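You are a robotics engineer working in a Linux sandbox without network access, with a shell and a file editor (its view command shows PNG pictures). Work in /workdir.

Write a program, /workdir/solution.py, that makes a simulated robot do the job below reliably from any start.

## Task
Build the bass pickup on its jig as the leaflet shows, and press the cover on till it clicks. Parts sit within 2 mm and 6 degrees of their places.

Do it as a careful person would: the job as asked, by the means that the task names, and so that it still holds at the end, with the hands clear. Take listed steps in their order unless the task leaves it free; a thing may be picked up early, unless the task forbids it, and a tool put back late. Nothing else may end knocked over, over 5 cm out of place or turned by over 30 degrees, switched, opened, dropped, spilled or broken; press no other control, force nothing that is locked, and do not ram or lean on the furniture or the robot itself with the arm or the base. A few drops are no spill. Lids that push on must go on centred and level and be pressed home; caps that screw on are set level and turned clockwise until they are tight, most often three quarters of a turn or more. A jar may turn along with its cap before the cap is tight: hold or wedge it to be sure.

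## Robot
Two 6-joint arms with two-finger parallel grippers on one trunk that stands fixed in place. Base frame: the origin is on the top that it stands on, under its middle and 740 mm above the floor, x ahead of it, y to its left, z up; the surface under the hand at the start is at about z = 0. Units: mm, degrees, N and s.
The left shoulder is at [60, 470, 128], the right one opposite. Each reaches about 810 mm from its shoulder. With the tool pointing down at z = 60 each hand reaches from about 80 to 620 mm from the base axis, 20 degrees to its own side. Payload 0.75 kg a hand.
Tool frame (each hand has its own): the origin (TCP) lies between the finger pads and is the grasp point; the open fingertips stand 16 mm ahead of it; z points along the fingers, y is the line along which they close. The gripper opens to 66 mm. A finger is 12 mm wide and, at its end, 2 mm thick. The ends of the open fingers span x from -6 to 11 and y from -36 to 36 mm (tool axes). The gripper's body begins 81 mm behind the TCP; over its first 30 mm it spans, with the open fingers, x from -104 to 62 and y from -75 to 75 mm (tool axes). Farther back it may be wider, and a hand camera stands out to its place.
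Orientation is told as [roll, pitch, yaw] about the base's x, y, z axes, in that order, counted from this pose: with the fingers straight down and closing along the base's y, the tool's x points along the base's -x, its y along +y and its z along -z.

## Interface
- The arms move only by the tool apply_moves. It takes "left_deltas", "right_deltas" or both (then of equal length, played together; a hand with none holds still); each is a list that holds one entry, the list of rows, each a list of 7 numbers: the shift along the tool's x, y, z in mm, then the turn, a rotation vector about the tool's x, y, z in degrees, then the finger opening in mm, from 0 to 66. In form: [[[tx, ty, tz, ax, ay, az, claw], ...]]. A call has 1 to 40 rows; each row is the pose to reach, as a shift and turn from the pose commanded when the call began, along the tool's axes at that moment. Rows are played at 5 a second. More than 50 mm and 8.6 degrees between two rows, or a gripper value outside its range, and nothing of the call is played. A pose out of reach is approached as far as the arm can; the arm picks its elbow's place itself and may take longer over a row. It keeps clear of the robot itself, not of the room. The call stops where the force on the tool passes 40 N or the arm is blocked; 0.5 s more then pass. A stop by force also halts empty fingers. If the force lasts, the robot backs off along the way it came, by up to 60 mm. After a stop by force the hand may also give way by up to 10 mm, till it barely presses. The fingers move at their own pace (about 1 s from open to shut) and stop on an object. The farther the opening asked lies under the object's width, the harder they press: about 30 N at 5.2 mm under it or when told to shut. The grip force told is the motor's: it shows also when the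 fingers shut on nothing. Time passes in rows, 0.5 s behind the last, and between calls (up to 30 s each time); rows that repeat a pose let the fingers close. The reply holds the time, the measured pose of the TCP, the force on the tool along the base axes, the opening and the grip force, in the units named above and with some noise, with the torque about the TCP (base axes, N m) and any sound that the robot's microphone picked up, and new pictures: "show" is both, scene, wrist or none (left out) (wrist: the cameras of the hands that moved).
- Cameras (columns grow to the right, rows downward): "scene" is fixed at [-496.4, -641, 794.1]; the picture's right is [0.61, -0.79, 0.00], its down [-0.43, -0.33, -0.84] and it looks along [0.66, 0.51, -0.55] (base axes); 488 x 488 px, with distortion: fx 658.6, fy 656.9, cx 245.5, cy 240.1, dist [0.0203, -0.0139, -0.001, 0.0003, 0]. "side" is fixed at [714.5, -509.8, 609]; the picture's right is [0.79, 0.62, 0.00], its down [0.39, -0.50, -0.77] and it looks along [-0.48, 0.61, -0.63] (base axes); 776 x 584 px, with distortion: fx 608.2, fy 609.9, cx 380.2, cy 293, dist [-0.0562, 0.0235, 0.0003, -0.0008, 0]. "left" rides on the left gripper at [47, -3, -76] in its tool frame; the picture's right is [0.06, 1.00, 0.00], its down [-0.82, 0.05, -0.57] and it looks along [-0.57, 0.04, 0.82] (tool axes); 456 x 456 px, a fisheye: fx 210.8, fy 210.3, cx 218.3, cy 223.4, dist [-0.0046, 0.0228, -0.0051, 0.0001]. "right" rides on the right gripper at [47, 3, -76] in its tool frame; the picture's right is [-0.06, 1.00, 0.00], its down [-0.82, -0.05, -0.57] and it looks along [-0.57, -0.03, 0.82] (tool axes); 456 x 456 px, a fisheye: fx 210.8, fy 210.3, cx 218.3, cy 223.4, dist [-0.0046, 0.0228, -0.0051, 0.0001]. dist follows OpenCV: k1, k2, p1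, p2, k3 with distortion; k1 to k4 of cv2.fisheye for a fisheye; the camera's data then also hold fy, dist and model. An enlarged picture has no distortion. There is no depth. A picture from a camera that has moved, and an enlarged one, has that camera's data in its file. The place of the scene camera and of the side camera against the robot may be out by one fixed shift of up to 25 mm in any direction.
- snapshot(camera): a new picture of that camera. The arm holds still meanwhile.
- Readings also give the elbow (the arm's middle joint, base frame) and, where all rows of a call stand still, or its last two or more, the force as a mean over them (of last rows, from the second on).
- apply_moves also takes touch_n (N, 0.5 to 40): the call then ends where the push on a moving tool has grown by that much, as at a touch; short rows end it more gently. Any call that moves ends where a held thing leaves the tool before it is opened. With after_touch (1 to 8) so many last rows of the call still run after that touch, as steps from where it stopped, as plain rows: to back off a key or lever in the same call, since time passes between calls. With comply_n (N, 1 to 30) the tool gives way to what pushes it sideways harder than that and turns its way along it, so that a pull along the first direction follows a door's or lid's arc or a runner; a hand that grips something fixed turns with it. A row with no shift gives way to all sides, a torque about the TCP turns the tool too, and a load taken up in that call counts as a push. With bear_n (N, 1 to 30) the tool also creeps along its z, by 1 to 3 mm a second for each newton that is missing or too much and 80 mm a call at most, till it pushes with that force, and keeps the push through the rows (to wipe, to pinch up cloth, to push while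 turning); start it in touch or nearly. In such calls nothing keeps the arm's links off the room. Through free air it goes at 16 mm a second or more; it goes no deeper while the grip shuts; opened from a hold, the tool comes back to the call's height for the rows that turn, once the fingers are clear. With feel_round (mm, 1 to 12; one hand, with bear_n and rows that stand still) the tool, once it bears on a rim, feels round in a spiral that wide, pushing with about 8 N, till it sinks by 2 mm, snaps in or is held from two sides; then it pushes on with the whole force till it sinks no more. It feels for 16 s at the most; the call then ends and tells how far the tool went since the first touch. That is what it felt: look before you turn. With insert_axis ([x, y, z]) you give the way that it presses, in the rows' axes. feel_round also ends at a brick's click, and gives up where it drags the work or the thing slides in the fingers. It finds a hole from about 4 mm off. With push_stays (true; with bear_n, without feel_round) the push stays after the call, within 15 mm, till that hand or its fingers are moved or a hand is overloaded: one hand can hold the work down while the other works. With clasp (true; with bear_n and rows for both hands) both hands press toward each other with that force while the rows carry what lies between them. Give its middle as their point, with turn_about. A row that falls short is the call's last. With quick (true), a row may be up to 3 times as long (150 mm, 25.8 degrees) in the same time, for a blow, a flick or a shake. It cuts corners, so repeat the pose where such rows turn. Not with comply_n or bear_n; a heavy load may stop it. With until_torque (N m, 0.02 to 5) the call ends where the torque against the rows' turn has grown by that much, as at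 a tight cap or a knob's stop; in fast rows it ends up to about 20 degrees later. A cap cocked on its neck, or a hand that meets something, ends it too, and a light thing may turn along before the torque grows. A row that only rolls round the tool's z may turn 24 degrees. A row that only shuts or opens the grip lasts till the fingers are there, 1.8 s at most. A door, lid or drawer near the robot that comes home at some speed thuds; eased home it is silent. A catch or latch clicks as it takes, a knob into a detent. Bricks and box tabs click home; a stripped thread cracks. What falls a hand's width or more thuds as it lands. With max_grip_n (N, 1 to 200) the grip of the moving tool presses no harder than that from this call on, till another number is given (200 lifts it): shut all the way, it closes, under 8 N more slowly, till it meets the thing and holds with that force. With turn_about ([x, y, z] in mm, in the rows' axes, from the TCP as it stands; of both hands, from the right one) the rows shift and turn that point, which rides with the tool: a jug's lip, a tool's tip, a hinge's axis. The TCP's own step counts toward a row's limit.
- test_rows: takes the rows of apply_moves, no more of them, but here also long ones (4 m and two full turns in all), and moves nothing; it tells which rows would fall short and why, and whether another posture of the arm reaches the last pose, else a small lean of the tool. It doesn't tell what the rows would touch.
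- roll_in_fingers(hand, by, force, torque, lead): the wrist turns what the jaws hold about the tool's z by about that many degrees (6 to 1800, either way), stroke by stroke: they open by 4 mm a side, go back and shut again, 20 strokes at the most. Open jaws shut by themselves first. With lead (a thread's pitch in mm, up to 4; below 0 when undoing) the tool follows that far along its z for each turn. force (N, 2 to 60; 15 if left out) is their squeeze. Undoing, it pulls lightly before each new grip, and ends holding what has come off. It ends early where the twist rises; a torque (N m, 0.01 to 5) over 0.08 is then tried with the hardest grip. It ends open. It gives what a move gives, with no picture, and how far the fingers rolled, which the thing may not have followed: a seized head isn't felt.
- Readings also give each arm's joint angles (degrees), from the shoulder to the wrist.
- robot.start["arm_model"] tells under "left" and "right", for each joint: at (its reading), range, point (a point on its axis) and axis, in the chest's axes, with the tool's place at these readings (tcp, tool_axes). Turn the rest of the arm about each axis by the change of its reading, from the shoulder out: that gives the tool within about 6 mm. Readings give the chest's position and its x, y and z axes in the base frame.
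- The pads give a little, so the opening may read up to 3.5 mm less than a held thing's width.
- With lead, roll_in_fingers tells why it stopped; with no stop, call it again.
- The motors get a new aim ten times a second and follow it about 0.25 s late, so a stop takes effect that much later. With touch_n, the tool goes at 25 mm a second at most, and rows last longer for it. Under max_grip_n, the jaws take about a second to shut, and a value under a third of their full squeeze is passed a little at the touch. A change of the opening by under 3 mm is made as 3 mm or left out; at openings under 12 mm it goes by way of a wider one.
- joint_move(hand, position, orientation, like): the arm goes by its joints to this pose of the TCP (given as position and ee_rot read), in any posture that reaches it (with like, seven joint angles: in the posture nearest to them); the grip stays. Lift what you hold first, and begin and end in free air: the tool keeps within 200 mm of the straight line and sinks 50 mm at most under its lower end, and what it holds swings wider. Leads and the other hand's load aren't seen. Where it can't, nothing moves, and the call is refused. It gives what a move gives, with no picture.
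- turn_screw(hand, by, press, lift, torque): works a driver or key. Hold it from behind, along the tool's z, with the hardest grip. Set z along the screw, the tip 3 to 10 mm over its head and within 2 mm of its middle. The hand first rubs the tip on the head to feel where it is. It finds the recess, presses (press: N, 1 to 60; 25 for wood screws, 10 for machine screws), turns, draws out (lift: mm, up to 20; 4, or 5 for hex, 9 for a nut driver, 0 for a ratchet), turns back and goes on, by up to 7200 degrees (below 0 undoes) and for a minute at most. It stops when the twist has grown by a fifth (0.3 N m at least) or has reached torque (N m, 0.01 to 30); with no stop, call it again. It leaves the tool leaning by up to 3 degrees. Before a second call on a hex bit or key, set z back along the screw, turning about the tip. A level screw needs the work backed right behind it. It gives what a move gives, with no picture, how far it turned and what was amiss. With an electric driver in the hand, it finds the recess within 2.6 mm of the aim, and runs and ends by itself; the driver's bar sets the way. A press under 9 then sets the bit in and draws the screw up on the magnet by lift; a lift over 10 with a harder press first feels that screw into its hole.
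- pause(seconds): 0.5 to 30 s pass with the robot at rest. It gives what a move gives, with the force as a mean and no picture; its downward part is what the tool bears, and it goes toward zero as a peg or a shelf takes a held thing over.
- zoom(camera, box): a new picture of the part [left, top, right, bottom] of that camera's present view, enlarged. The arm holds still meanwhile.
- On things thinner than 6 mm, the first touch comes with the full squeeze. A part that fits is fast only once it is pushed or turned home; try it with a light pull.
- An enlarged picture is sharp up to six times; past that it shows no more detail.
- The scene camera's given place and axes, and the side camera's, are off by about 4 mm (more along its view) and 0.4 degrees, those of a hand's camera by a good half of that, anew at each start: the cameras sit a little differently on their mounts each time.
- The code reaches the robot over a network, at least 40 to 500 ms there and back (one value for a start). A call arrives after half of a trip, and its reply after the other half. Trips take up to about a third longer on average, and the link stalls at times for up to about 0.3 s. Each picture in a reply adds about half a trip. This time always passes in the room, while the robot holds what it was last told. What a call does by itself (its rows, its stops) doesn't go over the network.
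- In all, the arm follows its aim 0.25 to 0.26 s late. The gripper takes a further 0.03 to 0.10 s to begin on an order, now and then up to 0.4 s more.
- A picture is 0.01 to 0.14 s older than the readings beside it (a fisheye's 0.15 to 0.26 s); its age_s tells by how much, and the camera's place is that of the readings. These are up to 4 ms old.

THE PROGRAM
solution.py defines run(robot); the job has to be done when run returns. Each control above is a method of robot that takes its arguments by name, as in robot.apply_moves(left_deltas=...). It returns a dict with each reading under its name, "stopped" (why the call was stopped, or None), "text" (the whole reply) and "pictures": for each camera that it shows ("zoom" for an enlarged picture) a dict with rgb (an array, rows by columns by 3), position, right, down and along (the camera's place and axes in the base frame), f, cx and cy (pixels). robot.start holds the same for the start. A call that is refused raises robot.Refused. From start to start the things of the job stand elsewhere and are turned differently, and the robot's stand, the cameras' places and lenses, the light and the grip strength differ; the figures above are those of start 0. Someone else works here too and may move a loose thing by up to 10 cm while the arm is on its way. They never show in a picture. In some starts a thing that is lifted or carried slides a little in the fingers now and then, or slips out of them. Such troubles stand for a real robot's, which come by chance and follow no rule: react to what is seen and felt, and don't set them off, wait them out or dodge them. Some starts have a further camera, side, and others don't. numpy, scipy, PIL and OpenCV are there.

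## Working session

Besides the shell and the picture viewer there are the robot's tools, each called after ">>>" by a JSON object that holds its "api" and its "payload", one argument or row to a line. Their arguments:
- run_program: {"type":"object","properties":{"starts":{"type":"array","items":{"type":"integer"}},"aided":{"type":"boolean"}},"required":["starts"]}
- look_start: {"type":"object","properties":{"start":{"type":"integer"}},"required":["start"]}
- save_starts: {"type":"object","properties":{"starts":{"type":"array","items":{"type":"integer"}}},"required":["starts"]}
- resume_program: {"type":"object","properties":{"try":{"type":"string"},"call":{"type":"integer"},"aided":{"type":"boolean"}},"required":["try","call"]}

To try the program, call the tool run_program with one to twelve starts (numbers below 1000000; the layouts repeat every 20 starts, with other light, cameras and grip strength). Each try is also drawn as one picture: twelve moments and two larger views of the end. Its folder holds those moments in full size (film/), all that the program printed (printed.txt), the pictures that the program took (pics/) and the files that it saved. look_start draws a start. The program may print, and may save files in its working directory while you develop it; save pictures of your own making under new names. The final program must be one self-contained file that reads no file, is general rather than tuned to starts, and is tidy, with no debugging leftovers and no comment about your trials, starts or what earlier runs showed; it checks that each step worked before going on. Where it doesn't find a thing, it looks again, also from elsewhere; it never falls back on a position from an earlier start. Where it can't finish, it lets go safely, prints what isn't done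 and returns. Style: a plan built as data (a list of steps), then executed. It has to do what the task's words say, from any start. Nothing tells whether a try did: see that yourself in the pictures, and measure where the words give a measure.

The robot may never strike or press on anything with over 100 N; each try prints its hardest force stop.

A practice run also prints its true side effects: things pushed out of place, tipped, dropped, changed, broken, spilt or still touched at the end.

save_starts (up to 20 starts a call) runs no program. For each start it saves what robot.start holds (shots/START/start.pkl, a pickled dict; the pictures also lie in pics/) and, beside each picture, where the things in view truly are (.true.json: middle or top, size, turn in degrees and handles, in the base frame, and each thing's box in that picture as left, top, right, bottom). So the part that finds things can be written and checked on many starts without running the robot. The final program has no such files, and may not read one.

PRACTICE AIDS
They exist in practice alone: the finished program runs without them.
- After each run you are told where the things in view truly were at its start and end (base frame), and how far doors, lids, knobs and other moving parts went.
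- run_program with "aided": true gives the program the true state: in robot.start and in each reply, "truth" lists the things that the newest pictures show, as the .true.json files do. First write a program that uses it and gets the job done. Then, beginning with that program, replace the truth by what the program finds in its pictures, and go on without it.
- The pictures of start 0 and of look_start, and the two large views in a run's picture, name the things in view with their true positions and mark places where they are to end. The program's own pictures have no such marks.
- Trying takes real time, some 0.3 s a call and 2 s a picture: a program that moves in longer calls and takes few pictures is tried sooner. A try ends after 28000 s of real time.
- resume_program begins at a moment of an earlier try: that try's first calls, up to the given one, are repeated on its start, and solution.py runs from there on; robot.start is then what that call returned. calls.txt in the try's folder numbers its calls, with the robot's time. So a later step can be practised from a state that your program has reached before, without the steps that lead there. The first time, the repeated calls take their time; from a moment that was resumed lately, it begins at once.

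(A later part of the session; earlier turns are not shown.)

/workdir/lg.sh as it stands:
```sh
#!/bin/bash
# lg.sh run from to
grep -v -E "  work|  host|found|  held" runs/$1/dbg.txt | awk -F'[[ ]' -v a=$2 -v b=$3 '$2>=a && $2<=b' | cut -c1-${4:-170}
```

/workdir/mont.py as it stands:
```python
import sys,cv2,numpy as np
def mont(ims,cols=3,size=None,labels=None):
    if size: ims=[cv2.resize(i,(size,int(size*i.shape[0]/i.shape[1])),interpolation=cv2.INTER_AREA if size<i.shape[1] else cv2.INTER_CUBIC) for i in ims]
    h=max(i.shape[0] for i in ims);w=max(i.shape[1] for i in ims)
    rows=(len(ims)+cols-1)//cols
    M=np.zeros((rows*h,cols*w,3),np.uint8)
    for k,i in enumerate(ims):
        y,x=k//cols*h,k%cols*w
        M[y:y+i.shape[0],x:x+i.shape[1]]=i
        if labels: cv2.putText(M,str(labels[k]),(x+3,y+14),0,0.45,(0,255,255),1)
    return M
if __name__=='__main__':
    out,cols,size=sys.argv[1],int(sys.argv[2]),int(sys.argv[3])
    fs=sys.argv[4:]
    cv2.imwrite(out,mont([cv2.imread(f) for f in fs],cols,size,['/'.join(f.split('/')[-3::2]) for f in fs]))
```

```bash
cd /workdir && ./lg.sh 020_start48 160 290 150 | grep -v sight; ./lg.sh 020_start22 150 275 150| grep -v sight; python mont.py v/a.png 3 460 $(ls runs/020_start48/o0*check* | sed -n '3,5p')  $(ls runs/020_start22/o0*check* | sed -n '3,4p') $(ls runs/020_start22/o0*measure* | sed -n '5p')
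```

```text
[165 332s] CHECK ferrite bar 0.72 [-0.96 -0.03  0.38  0.    0.02 -0.53]
[165 332s] DONE ferrite bar between the lugs
[165 332s] PLAN coil right cost 0.0 final True tool [ 0.   0.  -7.5  0.   0.   0. ] open 32 from [ 320.65 -192.23   19.76] to [274.9  -17.26  34.28]
[168 342s] measure coil 0.94 [-0.06  0.63  0.48 -0.16  0.05  0.05]
[172 348s] at grasp [ 0.11 -0.62 -0.16  0.18  0.06 -0.05]
[173 350s] closed 21.5 [-0.55 -0.62 -1.32  0.28 -0.24 -0.05]
[184 363s] IN coil 0
[190 373s] CHECK coil 0.89 [ 0.3  -0.21  2.8   0.2  -3.85  0.27]
[198 387s] CHECK coil 0.87 [-0.04 -0.08  3.11 -2.94 -3.31  0.13]
[206 401s] CHECK coil 0.87 [ 0.5   0.56  2.36  1.54 -4.03  0.11]
[206 401s] SETBACK coil 1 on its pins the coil does not lie on its seat
[206 401s] PLAN coil right cost 0.0 final True tool [ 0.   0.  -7.5  0.   0.   0. ] open 32 from [274.88 -17.7   43.01] to [275.14 -17.66  34.16]
[208 404s] measure coil 0.94 [ 0.22 -0.65  0.4  -1.94  0.16  0.03]
[213 412s] at grasp [ 0.06  0.32  0.62 -0.09 -0.01 -0.04]
[214 414s] closed 21.5 [ 0.08  0.31  0.84  0.01 -0.01 -0.04]
[222 423s] IN coil 0
[228 432s] CHECK coil 0.87 [ 0.27 -0.28  2.85 -2.02 -3.45  0.14]
[236 446s] CHECK coil 0.87 [ 0.57  0.49  2.5   2.33 -3.92  0.04]
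[244 459s] CHECK coil 0.87 [ 0.5   0.57  2.37  1.79 -4.02  0.1 ]
[244 459s] SETBACK coil 1 on its pins the coil does not lie on its seat
[244 459s] PLAN coil right cost 0.0 final True tool [ 0.   0.  -7.5  0.   0.   0. ] open 32 from [274.76 -17.72  43.17] to [275.01 -17.68  34.31]
[246 463s] measure coil 0.94 [-0.01 -0.44  0.53 -1.9   0.15  0.04]
[252 472s] at grasp [-0.32 -0.79  0.01  0.12 -0.08  0.17]
[253 474s] closed 21.5 [ 0.13 -0.6  -0.33  0.12  0.12  0.07]
[262 484s] IN coil 0
[268 493s] CHECK coil 0.88 [-0.43  0.02 -0.18  0.12  0.23  0.21]
[268 493s] DONE coil 1 on its pins
[268 493s] PLAN coil right cost 0.11 final True tool [ 0.   0.  -7.5  0.   0.   0. ] open 32 from [ 368.75 -284.72   21.45] to [296.07 -10.21  34.31]
[270 498s] measure coil 0.79 [-18.     0.16   0.02   1.73  -4.99   3.23]
[270 498s] PLAN coil right cost 0.11 final True tool [ 0.   0.  -7.5  0.   0.   0. ] open 32 from [ 355.56 -297.63   19.52] to [296.07 -10.21  34.31]
[272 500s] measure coil 0.91 [ 0.47 -0.38 -1.23  1.63 -1.45  0.11]
[275 506s] at grasp [-0.1   0.29 -0.5   0.14 -0.13  0.29]
[276 508s] closed 21.5 [-0.03  0.36 -0.41  0.04 -0.16 -0.11]
[285 522s] IN coil 0
[151 349s] measure coil 0.81 [ 0.33  0.63 -0.62  1.02 -0.29  0.36]
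[154 354s] at grasp [0.61 0.46 0.09 0.04 0.11 0.14]
[155 356s] closed 21.4 [0.68 0.37 0.49 0.04 0.11 0.14]
[165 371s] IN coil 0
[171 381s] CHECK coil 0.83 [ 0.41 -0.31  2.63 -1.33 -3.72  0.12]
[180 396s] CHECK coil 0.85 [ 0.4  -0.3   2.64 -1.12 -3.72  0.1 ]
[190 413s] CHECK coil 0.85 [ 0.38 -0.31  2.59 -0.84 -3.73  0.02]
[190 413s] SETBACK coil 1 on its pins the coil does not lie on its seat
[190 413s] PLAN coil left cost 0.0 final True tool [ 0.   0.  -7.5  0.   0.   0. ] open 32 from [210.87  39.83  43.35] to [210.66  39.85  34.27]
[193 425s] measure coil 0.89 [-0.76  1.2   0.02 -0.05  0.21 -0.05]
[197 432s] at grasp [ 0.52 -0.45 -0.4   0.07  0.14  0.1 ]
[198 434s] closed 21.4 [ 0.99 -0.75 -0.07  0.08  0.24  0.11]
[209 446s] IN coil 0
[215 456s] CHECK coil 0.89 [ 0.22 -0.05  2.49 -0.77 -4.12  0.02]
[225 473s] CHECK coil 0.87 [ 0.4   0.08 -0.46 -0.65 -0.12 -0.03]
[225 473s] DONE coil 1 on its pins
[225 473s] PLAN coil left cost 130.15 final False tool [  0.   -5.   -6.5 -90.   -0.   -0. ] open 23 from [323.74 231.61  18.88] to [296.78 360.     7
[227 478s] measure coil 0.52 [-29.19 -22.41  10.9   10.15  -0.21 -10.06]
[227 478s] PLAN coil left cost 29.9 final False tool [  0.   -5.   -6.5 -90.   -0.   -0. ] open 23 from [337.63 259.78  42.2 ] to [296.78 360.     7.7
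[229 484s] measure coil 0.63 [ 1.79 -7.54 -0.26  3.25  0.2   6.4 ]
[229 484s] PLAN coil left cost 29.9 final False tool [  0.   -5.   -6.5 -90.   -0.   -0. ] open 23 from [336.87 259.02  50.26] to [296.78 360.     7.7
[231 488s] measure coil 0.67 [ 1.99 -0.57 -1.6   2.11 -0.03  3.32]
[234 495s] at grasp [ 0.6   0.43 -0.15  0.08 -0.03  0.09]
[235 497s] closed 0.0 [ 0.49  0.17  0.21  0.08 -0.03  0.09]
[236 499s] SETBACK coil 2 on its pins the fingers did not get the coil
[237 501s] PLAN coil left cost 29.9 final False tool [  0.   -5.   -6.5 -90.   -0.   -0. ] open 23 from [335.18 257.04  50.91] to [296.78 360.     7.7
[239 510s] measure coil 0.54 [-21.19  -2.81   0.21   0.78  -0.13   7.6 ]
[239 510s] PLAN coil left cost 29.95 final False tool [  0.   -5.   -6.5 -90.   -0.   -0. ] open 23 from [334.68 235.75  53.01] to [296.78 360.     7.
[241 515s] measure coil 0.58 [-25.17  -1.79   0.5    5.05  -0.17   4.01]
[241 515s] PLAN coil left cost 30.15 final False tool [  0.   -5.   -6.5 -90.   -0.   -0. ] open 23 from [333.63 210.94  57.71] to [296.78 360.     7.
[243 520s] measure coil 0.62 [ 0.63 -5.1  -3.25 -2.31 -0.27 -0.59]
[246 526s] at grasp [-0.19 -0.88  0.19 -0.08 -0.02 -0.06]
[247 528s] closed 0.0 [-0.36 -0.54  0.64 -0.09 -0.01  0.04]
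[248 530s] SETBACK coil 2 on its pins the fingers did not get the coil
[248 530s] PLAN coil left cost 29.95 final False tool [  0.   -5.   -6.5 -90.   -0.   -0. ] open 23 from [336.64 212.32  62.55] to [296.78 360.     7.
[250 539s] measure coil 0.63 [-21.52   1.7   -1.78   2.32   0.48   5.3 ]
[250 539s] PLAN coil left cost 29.95 final False tool [  0.   -5.   -6.5 -90.   -0.   -0. ] open 23 from [335.18 233.28  57.61] to [296.78 360.     7.
[252 544s] measure coil 0.69 [-21.89   2.42  -1.51   1.65   0.16   2.45]
[252 544s] PLAN coil left cost 30.1 final False tool [  0.   -5.   -6.5 -90.   -0.   -0. ] open 23 from [334.12 254.95  53.79] to [296.78 360.     7.7
[254 554s] measure coil 0.63 [-24.59  -1.43  -0.15   1.1   -0.32   5.33]
[257 561s] at grasp [ 0.4   0.12 -0.32  0.09  0.19 -0.01]
[258 563s] closed 0.0 [ 0.15  0.39  0.12  0.09  0.19 -0.01]
[259 565s] SETBACK coil 2 on its pins the fingers did not get the coil
[259 565s] PLAN coil left cost 30.15 final False tool [  0.   -5.   -6.5 -90.   -0.   -0. ] open 23 from [333.95 230.37  55.89] to [296.78 360.     7.
[261 574s] measure coil 0.62 [-18.96  -0.49  -0.96   1.66   0.42  -5.75]
[261 574s] PLAN coil left cost 30.1 final False tool [  0.   -5.   -6.5 -90.   -0.   -0. ] open 23 from [333.11 249.24  54.26] to [296.78 360.     7.7
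[263 580s] measure coil 0.58 [-8.39 -7.21 -0.74  1.06  0.28  6.12]
[263 580s] PLAN coil left cost 30.1 final False tool [  0.   -5.   -6.5 -90.   -0.   -0. ] open 23 from [331.43 258.96  59.42] to [296.78 360.     7.7
[265 585s] measure coil 0.55 [-0.66 -4.38 -1.01  1.2   0.01  1.98]
[268 591s] at grasp [-0.43 -0.25 -0.48 -0.14 -0.18  0.22]
[269 593s] closed 0.0 [-0.25 -0.26  0.53 -0.16 -0.14  0.02]
[270 595s] SETBACK coil 2 on its pins the fingers did not get the coil
[270 595s] PLAN coil left cost 30.1 final False tool [  0.   -5.   -6.5 -90.   -0.   -0. ] open 23 from [329.59 260.1   63.57] to [296.78 360.     7.7
[272 604s] measure coil 0.62 [-20.35   9.57   0.07   1.02  -0.    -1.01]
[272 604s] PLAN coil left cost 30.15 final False tool [  0.   -5.   -6.5 -90.   -0.   -0. ] open 23 from [331.25 239.1   55.82] to [296.78 360.     7.
[274 615s] measure coil 0.55 [-12.7   -5.39  -0.14   1.32  -0.08   3.72]
[274 615s] PLAN coil left cost 30.1 final False tool [  0.   -5.   -6.5 -90.   -0.   -0. ] open 23 from [330.16 252.1   60.52] to [296.78 360.     7.7
```

View /workdir/v/a.png

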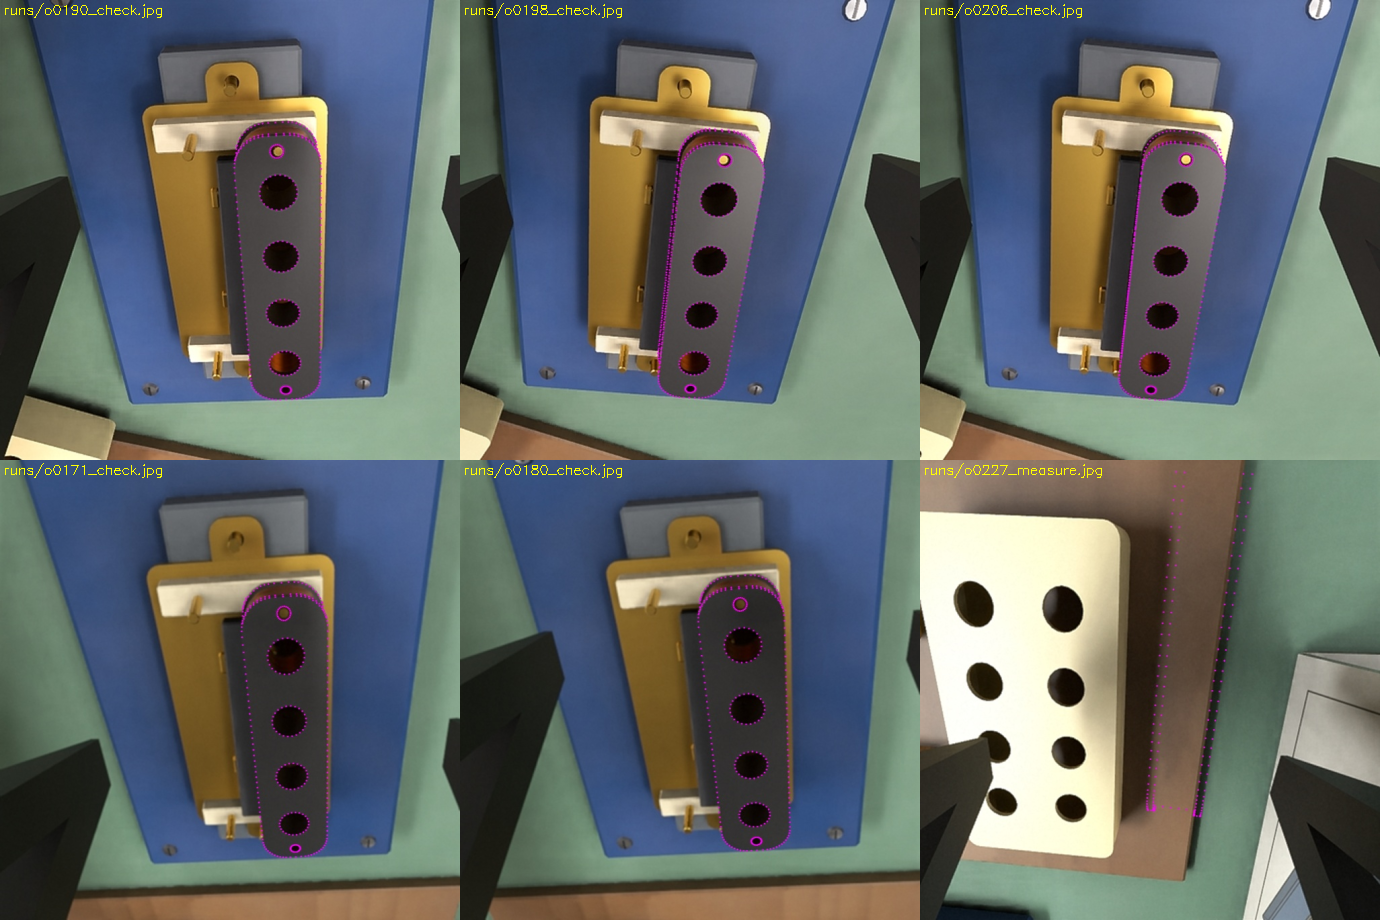

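```bash
cd /workdir && wc -l src/*.py && ls runs | tail -30
```

```text
   77 src/a_geometry.py
  209 src/b_shapes.py
  167 src/c_vision.py
  242 src/d_arm.py
   65 src/e_finding.py
  200 src/f_bench.py
  100 src/g_calibration.py
  184 src/h_survey.py
  152 src/i_handling.py
  135 src/j_taking.py
  162 src/k_seating.py
   97 src/l_job.py
 1790 total
011_start5
012_start1
012_start16
013_start18
014_start1
014_start18
015_start18
016_start0
016_start12
016_start2
016_start3
016_start5
016_start6
016_start8
016_start9
017_start3
017_start5
018_start20
018_start23
018_start25
018_start28
019_start1
020_start22
020_start26
020_start29
020_start30
020_start31
020_start32
020_start33
020_start48
```

```bash
cd /workdir && cat src/a_geometry.py src/b_shapes.py
```

```text
"""Builds the bass pickup on its jig and presses the cover on.

Every part is found with the hand cameras by fitting a model of its edges.  The arms
are calibrated on the jig first.  A part is steered onto its seat by pictures that
show both the part and the seat, and it is looked at again once the hand has let go.
Lengths are in mm; poses are 4 x 4 matrices in the base frame.
"""
import itertools
from dataclasses import dataclass, replace

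import cv2
import numpy as np
from numpy.linalg import inv
from scipy import fft
from scipy.optimize import least_squares
from scipy.spatial.transform import Rotation

DEG = np.pi / 180
UP = np.array([0., 0., 1.])
QUADRANTS = ((1, 1), (-1, 1), (-1, -1), (1, -1))


class Setback(Exception):
    """Something did not go as meant; the step may be tried again."""


# ---------------------------------------------------------------- poses

def pose(rotation=np.eye(3), position=(0, 0, 0)):
    matrix = np.eye(4)
    matrix[:3, :3], matrix[:3, 3] = rotation, position
    return matrix


def rot(vector):
    return cv2.Rodrigues(np.asarray(vector, float))[0]


def shift(x=0., y=0., z=0.):
    return pose(position=(x, y, z))


def turn(x=0., y=0., z=0.):
    """The turn by a rotation vector in degrees."""
    return pose(rot(np.array([x, y, z]) * DEG))


def twist(motion):
    """The pose given by a shift and a rotation vector in degrees."""
    return pose(rot(np.asarray(motion[3:]) * DEG), motion[:3])


def delta(a, b):
    """The shift and the rotation vector that lead from a to b, in the axes of a."""
    step = inv(a) @ b
    return np.r_[step[:3, 3], Rotation.from_matrix(step[:3, :3]).as_rotvec(degrees=True)]


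def apply(matrix, points):
    return np.asarray(points, float) @ matrix[:3, :3].T + matrix[:3, 3]


def unit(vectors):
    return vectors / np.maximum(np.linalg.norm(vectors, axis=-1, keepdims=True), 1e-12)


def heading(matrix):
    return np.arctan2(matrix[1, 0], matrix[0, 0]) / DEG


def tilt(matrix):
    return np.arccos(np.clip(matrix[2, 2], -1, 1)) / DEG


def level(matrix, height=0.):
    """The pose with the same place and heading that lies flat at this height."""
    return shift(*matrix[:2, 3], height) @ turn(z=heading(matrix))
# ---------------------------------------------------------------- models of the things

def outline(a, b, radius, steps):
    """A rectangle with half sides a and b and rounded corners."""
    corners = []
    for k, (sx, sy) in enumerate(QUADRANTS):
        angle = (90 * k + np.linspace(0, 90, steps + 1)) * DEG
        corners.append(np.c_[sx * (a - radius) + radius * np.cos(angle),
                             sy * (b - radius) + radius * np.sin(angle)])
    return np.vstack(corners)


def circle(radius):
    angle = np.arange(24) * 15 * DEG
    return radius * np.c_[np.cos(angle), np.sin(angle)]


class Shape:
    """Convex solids, with points sampled along the edges that may show in a picture."""

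    def __init__(self):
        self.lines, self.solids, self.tops = [], [], []

    def add_edges(self, starts, ends, face_a, face_b, crease, weight):
        count = len(starts)
        self.lines.append(np.c_[
            starts, ends, np.broadcast_to(face_a, (count, 3)), np.broadcast_to(face_b, (count, 3)),
            np.broadcast_to(crease, count), np.broadcast_to(weight, count)])

    def loft(self, rings, weight=1., sharp=.6, foot=1.):
        """A solid through rings of points; foot scales the weight of the first ring."""
        rings = np.array(rings, float)
        following = np.roll(rings, -1, 1)
        sides = unit(np.cross(following[:-1] - rings[:-1], rings[1:] - rings[:-1]))
        cap = np.ones((1, rings.shape[1], 1))
        faces = np.concatenate([-cap * UP, sides, cap * UP])
        for i, ring in enumerate(rings):
            self.add_edges(ring, following[i], faces[i], faces[i + 1],
                           (faces[i] * faces[i + 1]).sum(1) < sharp, weight * (1 if i else foot))
        for i, side in enumerate(sides):
            before = np.roll(side, 1, 0)
            self.add_edges(rings[i], rings[i + 1], side, before, (side * before).sum(1) < sharp, weight)
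        normals = np.vstack([sides.reshape(-1, 3), UP, -UP])
        anchors = np.vstack([rings[:-1].reshape(-1, 3), rings[-1, 0], rings[0, 0]])
        self.solids.append(np.c_[normals, (normals * anchors).sum(1)][np.abs(normals).sum(1) > .5])
        self.tops.append(rings[-1])
        return self

    def prism(self, levels, at=(0, 0), **style):
        return self.loft([np.c_[ring + at, np.full(len(ring), z)] for z, ring in levels], **style)

    def slab(self, a, b, radius, low, high, at=(0, 0), **style):
        ring = outline(a, b, radius, 6)
        return self.prism([(low, ring), (high, ring)], at, **style)

    def block(self, a, b, low, high, chamfer, at=(0, 0), **style):
        outer, inner = outline(a, b, chamfer, 1), outline(a - chamfer, b - chamfer, .01, 1)
        return self.prism([(low, inner), (low + chamfer, outer), (high - chamfer, outer),
                           (high, inner)], at, **style)

    def rod(self, radius, low, high, chamfer, at=(0, 0), **style):
        outer, inner = circle(radius), circle(radius - chamfer)
        return self.prism([(low, inner), (low + chamfer, outer), (high - chamfer, outer),
                           (high, inner)], at, **style)

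    def hole(self, radius, z, at, weight=1., facing=1):
        ring = np.c_[circle(radius) + at, np.full(24, z)]
        self.add_edges(ring, np.roll(ring, -1, 0), UP * facing, UP * facing, True, weight)
        return self

    def sampled(self, spacing=2.):
        lines = np.vstack(self.lines)
        length = np.linalg.norm(lines[:, 3:6] - lines[:, :3], axis=1)
        count = np.ceil(length / spacing).astype(int) * (length > .05) * (lines[:, 13] > 0)
        i = np.repeat(np.arange(len(lines)), count)
        share = (np.arange(len(i)) - np.repeat(np.cumsum(count) - count, count) + .5) / count[i]
        run = lines[i, 3:6] - lines[i, :3]
        self.points, self.directions = lines[i, :3] + share[:, None] * run, unit(run)
        self.face_a, self.face_b, self.crease = lines[i, 6:9], lines[i, 9:12], lines[i, 12] > 0
        self.weights = lines[i, 13] * length[i] / count[i]
        return self

    @classmethod
    def union(cls, placed):
        """One sampled shape out of several, each at its pose."""
        whole = cls()
        whole.points = np.vstack([apply(at, shape.points) for shape, at in placed])
        for name in ('directions', 'face_a', 'face_b'):
            setattr(whole, name, np.vstack([getattr(shape, name) @ at[:3, :3].T for shape, at in placed]))
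        for name in ('crease', 'weights'):
            setattr(whole, name, np.hstack([getattr(shape, name) for shape, _ in placed]))
        for shape, at in placed:
            for planes in shape.solids:
                normals = planes[:, :3] @ at[:3, :3].T
                whole.solids.append(np.c_[normals, planes[:, 3] + normals @ at[:3, 3]])
        return whole

    def distance(self, points):
        """How far, at the least, the points lie outside the solids."""
        return np.min([(points @ planes[:, :3].T - planes[:, 3]).max(1) for planes in self.solids], axis=0)

    def hides(self, eye, points, margin=-.1):
        """Which points the solids, grown by the margin, hide from the eye."""
        hidden = np.zeros(len(points), bool)
        for planes in self.solids:
            near = points @ planes[:, :3].T - planes[:, 3] - margin
            far = planes[:, :3] @ eye - planes[:, 3] - margin
            with np.errstate(all='ignore'):
                crossing = near / (near - far)
            enter = np.where(near > 0, np.where(far > 0, 2, crossing), 0).max(1)
            leave = np.where((near <= 0) & (far > 0), crossing, 1).min(1)
            hidden |= enter < leave
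        return hidden

    def seen_from(self, eye):
        """The samples on silhouettes and creases that the shape does not hide itself."""
        front_a = ((eye - self.points) * self.face_a).sum(1) > 0
        front_b = ((eye - self.points) * self.face_b).sum(1) > 0
        i = np.flatnonzero((front_a != front_b) | (front_a & self.crease))
        return i[~self.hides(eye, self.points[i])]


POLE_SLOTS = (-28.5, -9.5, 9.5, 28.5)
COIL_ROWS = (11.5, -11.5)


def jig_shape():
    shape = Shape().block(85, 55, 0, 16, 2.25, foot=0).block(59.8, 18.9, 14, 26, 1.15, foot=0)
    for sx in (1, -1):
        shape.rod(1.5, 25, 33.6, .35, (sx * 52, 0), weight=2)
    for sx, sy in QUADRANTS:
        shape.rod(2.72, 15, 17, .2, (sx * 74.1, sy * 44.1))
    return shape.sampled()


def plate_shape():
    shape = Shape().slab(47, 25.5, 4.2, 0, 2, foot=0)
    for sx in (1, -1):
        shape.slab(8.3, 7, 4.2, 0, 2, (sx * 48.7, 0), foot=0).hole(1.9, 2, (sx * 52, 0), weight=2)
        shape.block(4, 21.9, 1, 8.25, .55, (sx * 39.5, 0), foot=0)
    for sx, sy in QUADRANTS:
        shape.rod(1.45, 7, 20, .35, (sx * 39.5, sy * 11.5), weight=2)
        shape.block(3, 1, 1, 4.65, .3, (sx * 19, sy * 7.4), foot=0)
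    return shape.sampled()


def coil_shape():
    shape = Shape().slab(43.5, 11, 8.15, 0, 1.5).slab(43.5, 11, 8.15, 11.5, 13)
    shape.slab(42.5, 10, 8.15, .5, 12.5)
    for z, facing in ((13, 1), (0, -1)):
        for x in POLE_SLOTS:
            shape.hole(4.9, z, (x, 0), facing=facing)
        for x in (39.5, -39.5):
            shape.hole(1.7, z, (x, 0), facing=facing)
    return shape.sampled()


def cover_shape():
    shape = Shape().slab(47, 25.5, 4.2, 0, 22)
    for at in itertools.product(POLE_SLOTS, COIL_ROWS):
        shape.hole(5.15, 22, at)
    return shape.sampled()


def finger_shape(opening):
    """The fingers in the tool frame; only the edges near the tips are sampled."""
    shape = Shape()
    sections = ((-80, -35, 22, 8, 30), (-40, -21.8, 20.5, 5.64, 23.2),
                (-25, -16.3, 17.3, 4.1, 17.35), (16, -1.23, 8.62, -.11, 1.41))
    for side, k in itertools.product((1, -1), range(3)):
        rings = []
        for z, x0, x1, inner, outer in sections[k:k + 2]:
            y0, y1 = sorted((side * (opening / 2 + inner), side * (opening / 2 + outer)))
            rings.append([(x1, y1, z), (x0, y1, z), (x0, y0, z), (x1, y0, z)])
        shape.loft(rings, weight=k == 2, sharp=-2, foot=0)
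    return shape.sampled(1.)


@dataclass(frozen=True, eq=False)
class Kind:
    """A sort of thing.  Its frame lies in the middle of its underside, x along its length."""
    name: str
    size: tuple
    shape: Shape
    grips: tuple = ()          # where the fingertips may take it (x, z), the best place first
    relief: float = 1.         # how far a picture from above tells its height and slant
    reversible: bool = False   # whether it is the same upside down
    entry: float = 0.          # how far above its seat it meets what guides it
    guided: float = 0.         # how far above its seat it is surely in its guides
    release: float = 0.        # how far above its seat it is let go

    def spread(self, *values):
        """The room for a fit, in axes with z upward, narrowed where the pictures tell little."""
        return np.multiply(values, (1, 1, self.relief, self.relief, self.relief, 1))


JIG = Kind('jig', (170, 110, 34), jig_shape())
BLOCK = Kind('pole block', (220, 150, 14), Shape().block(110, 75, 0, 14, .5, foot=0).sampled(4))
BOARD = Kind('shell board', (220, 140, 8), Shape().block(110, 70, 0, 8, .5, foot=0).sampled(4))
PLATE = Kind('baseplate', (114, 51, 20), plate_shape(), grips=((0, -3.5), (0, .3)),
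             entry=7.6, guided=5.8, release=1.)
BAR = Kind('ferrite bar', (68, 12, 6), Shape().block(34, 6, 0, 6, .45).sampled(), grips=((0, 1.5),),
           relief=.06, reversible=True, entry=2.65, guided=2.6, release=0.)
COIL = Kind('coil', (87, 22, 13), coil_shape(), grips=tuple((x, 7.5) for x in (0, 14, -14, 27, -27)),
            reversible=True, entry=11.75, guided=10., release=7.5)
POLE = Kind('pole', (9.5, 9.5, 23), Shape().rod(4.75, 0, 23, .77, sharp=.8).sampled(1), grips=((0, 15),),
            reversible=True, entry=19.25, guided=17.4, release=12.)
COVER = Kind('cover', (94, 51, 22), cover_shape(), grips=((0, 8), (20, 8), (-20, 8)),
             entry=19.25, guided=17.4, release=5.)
```

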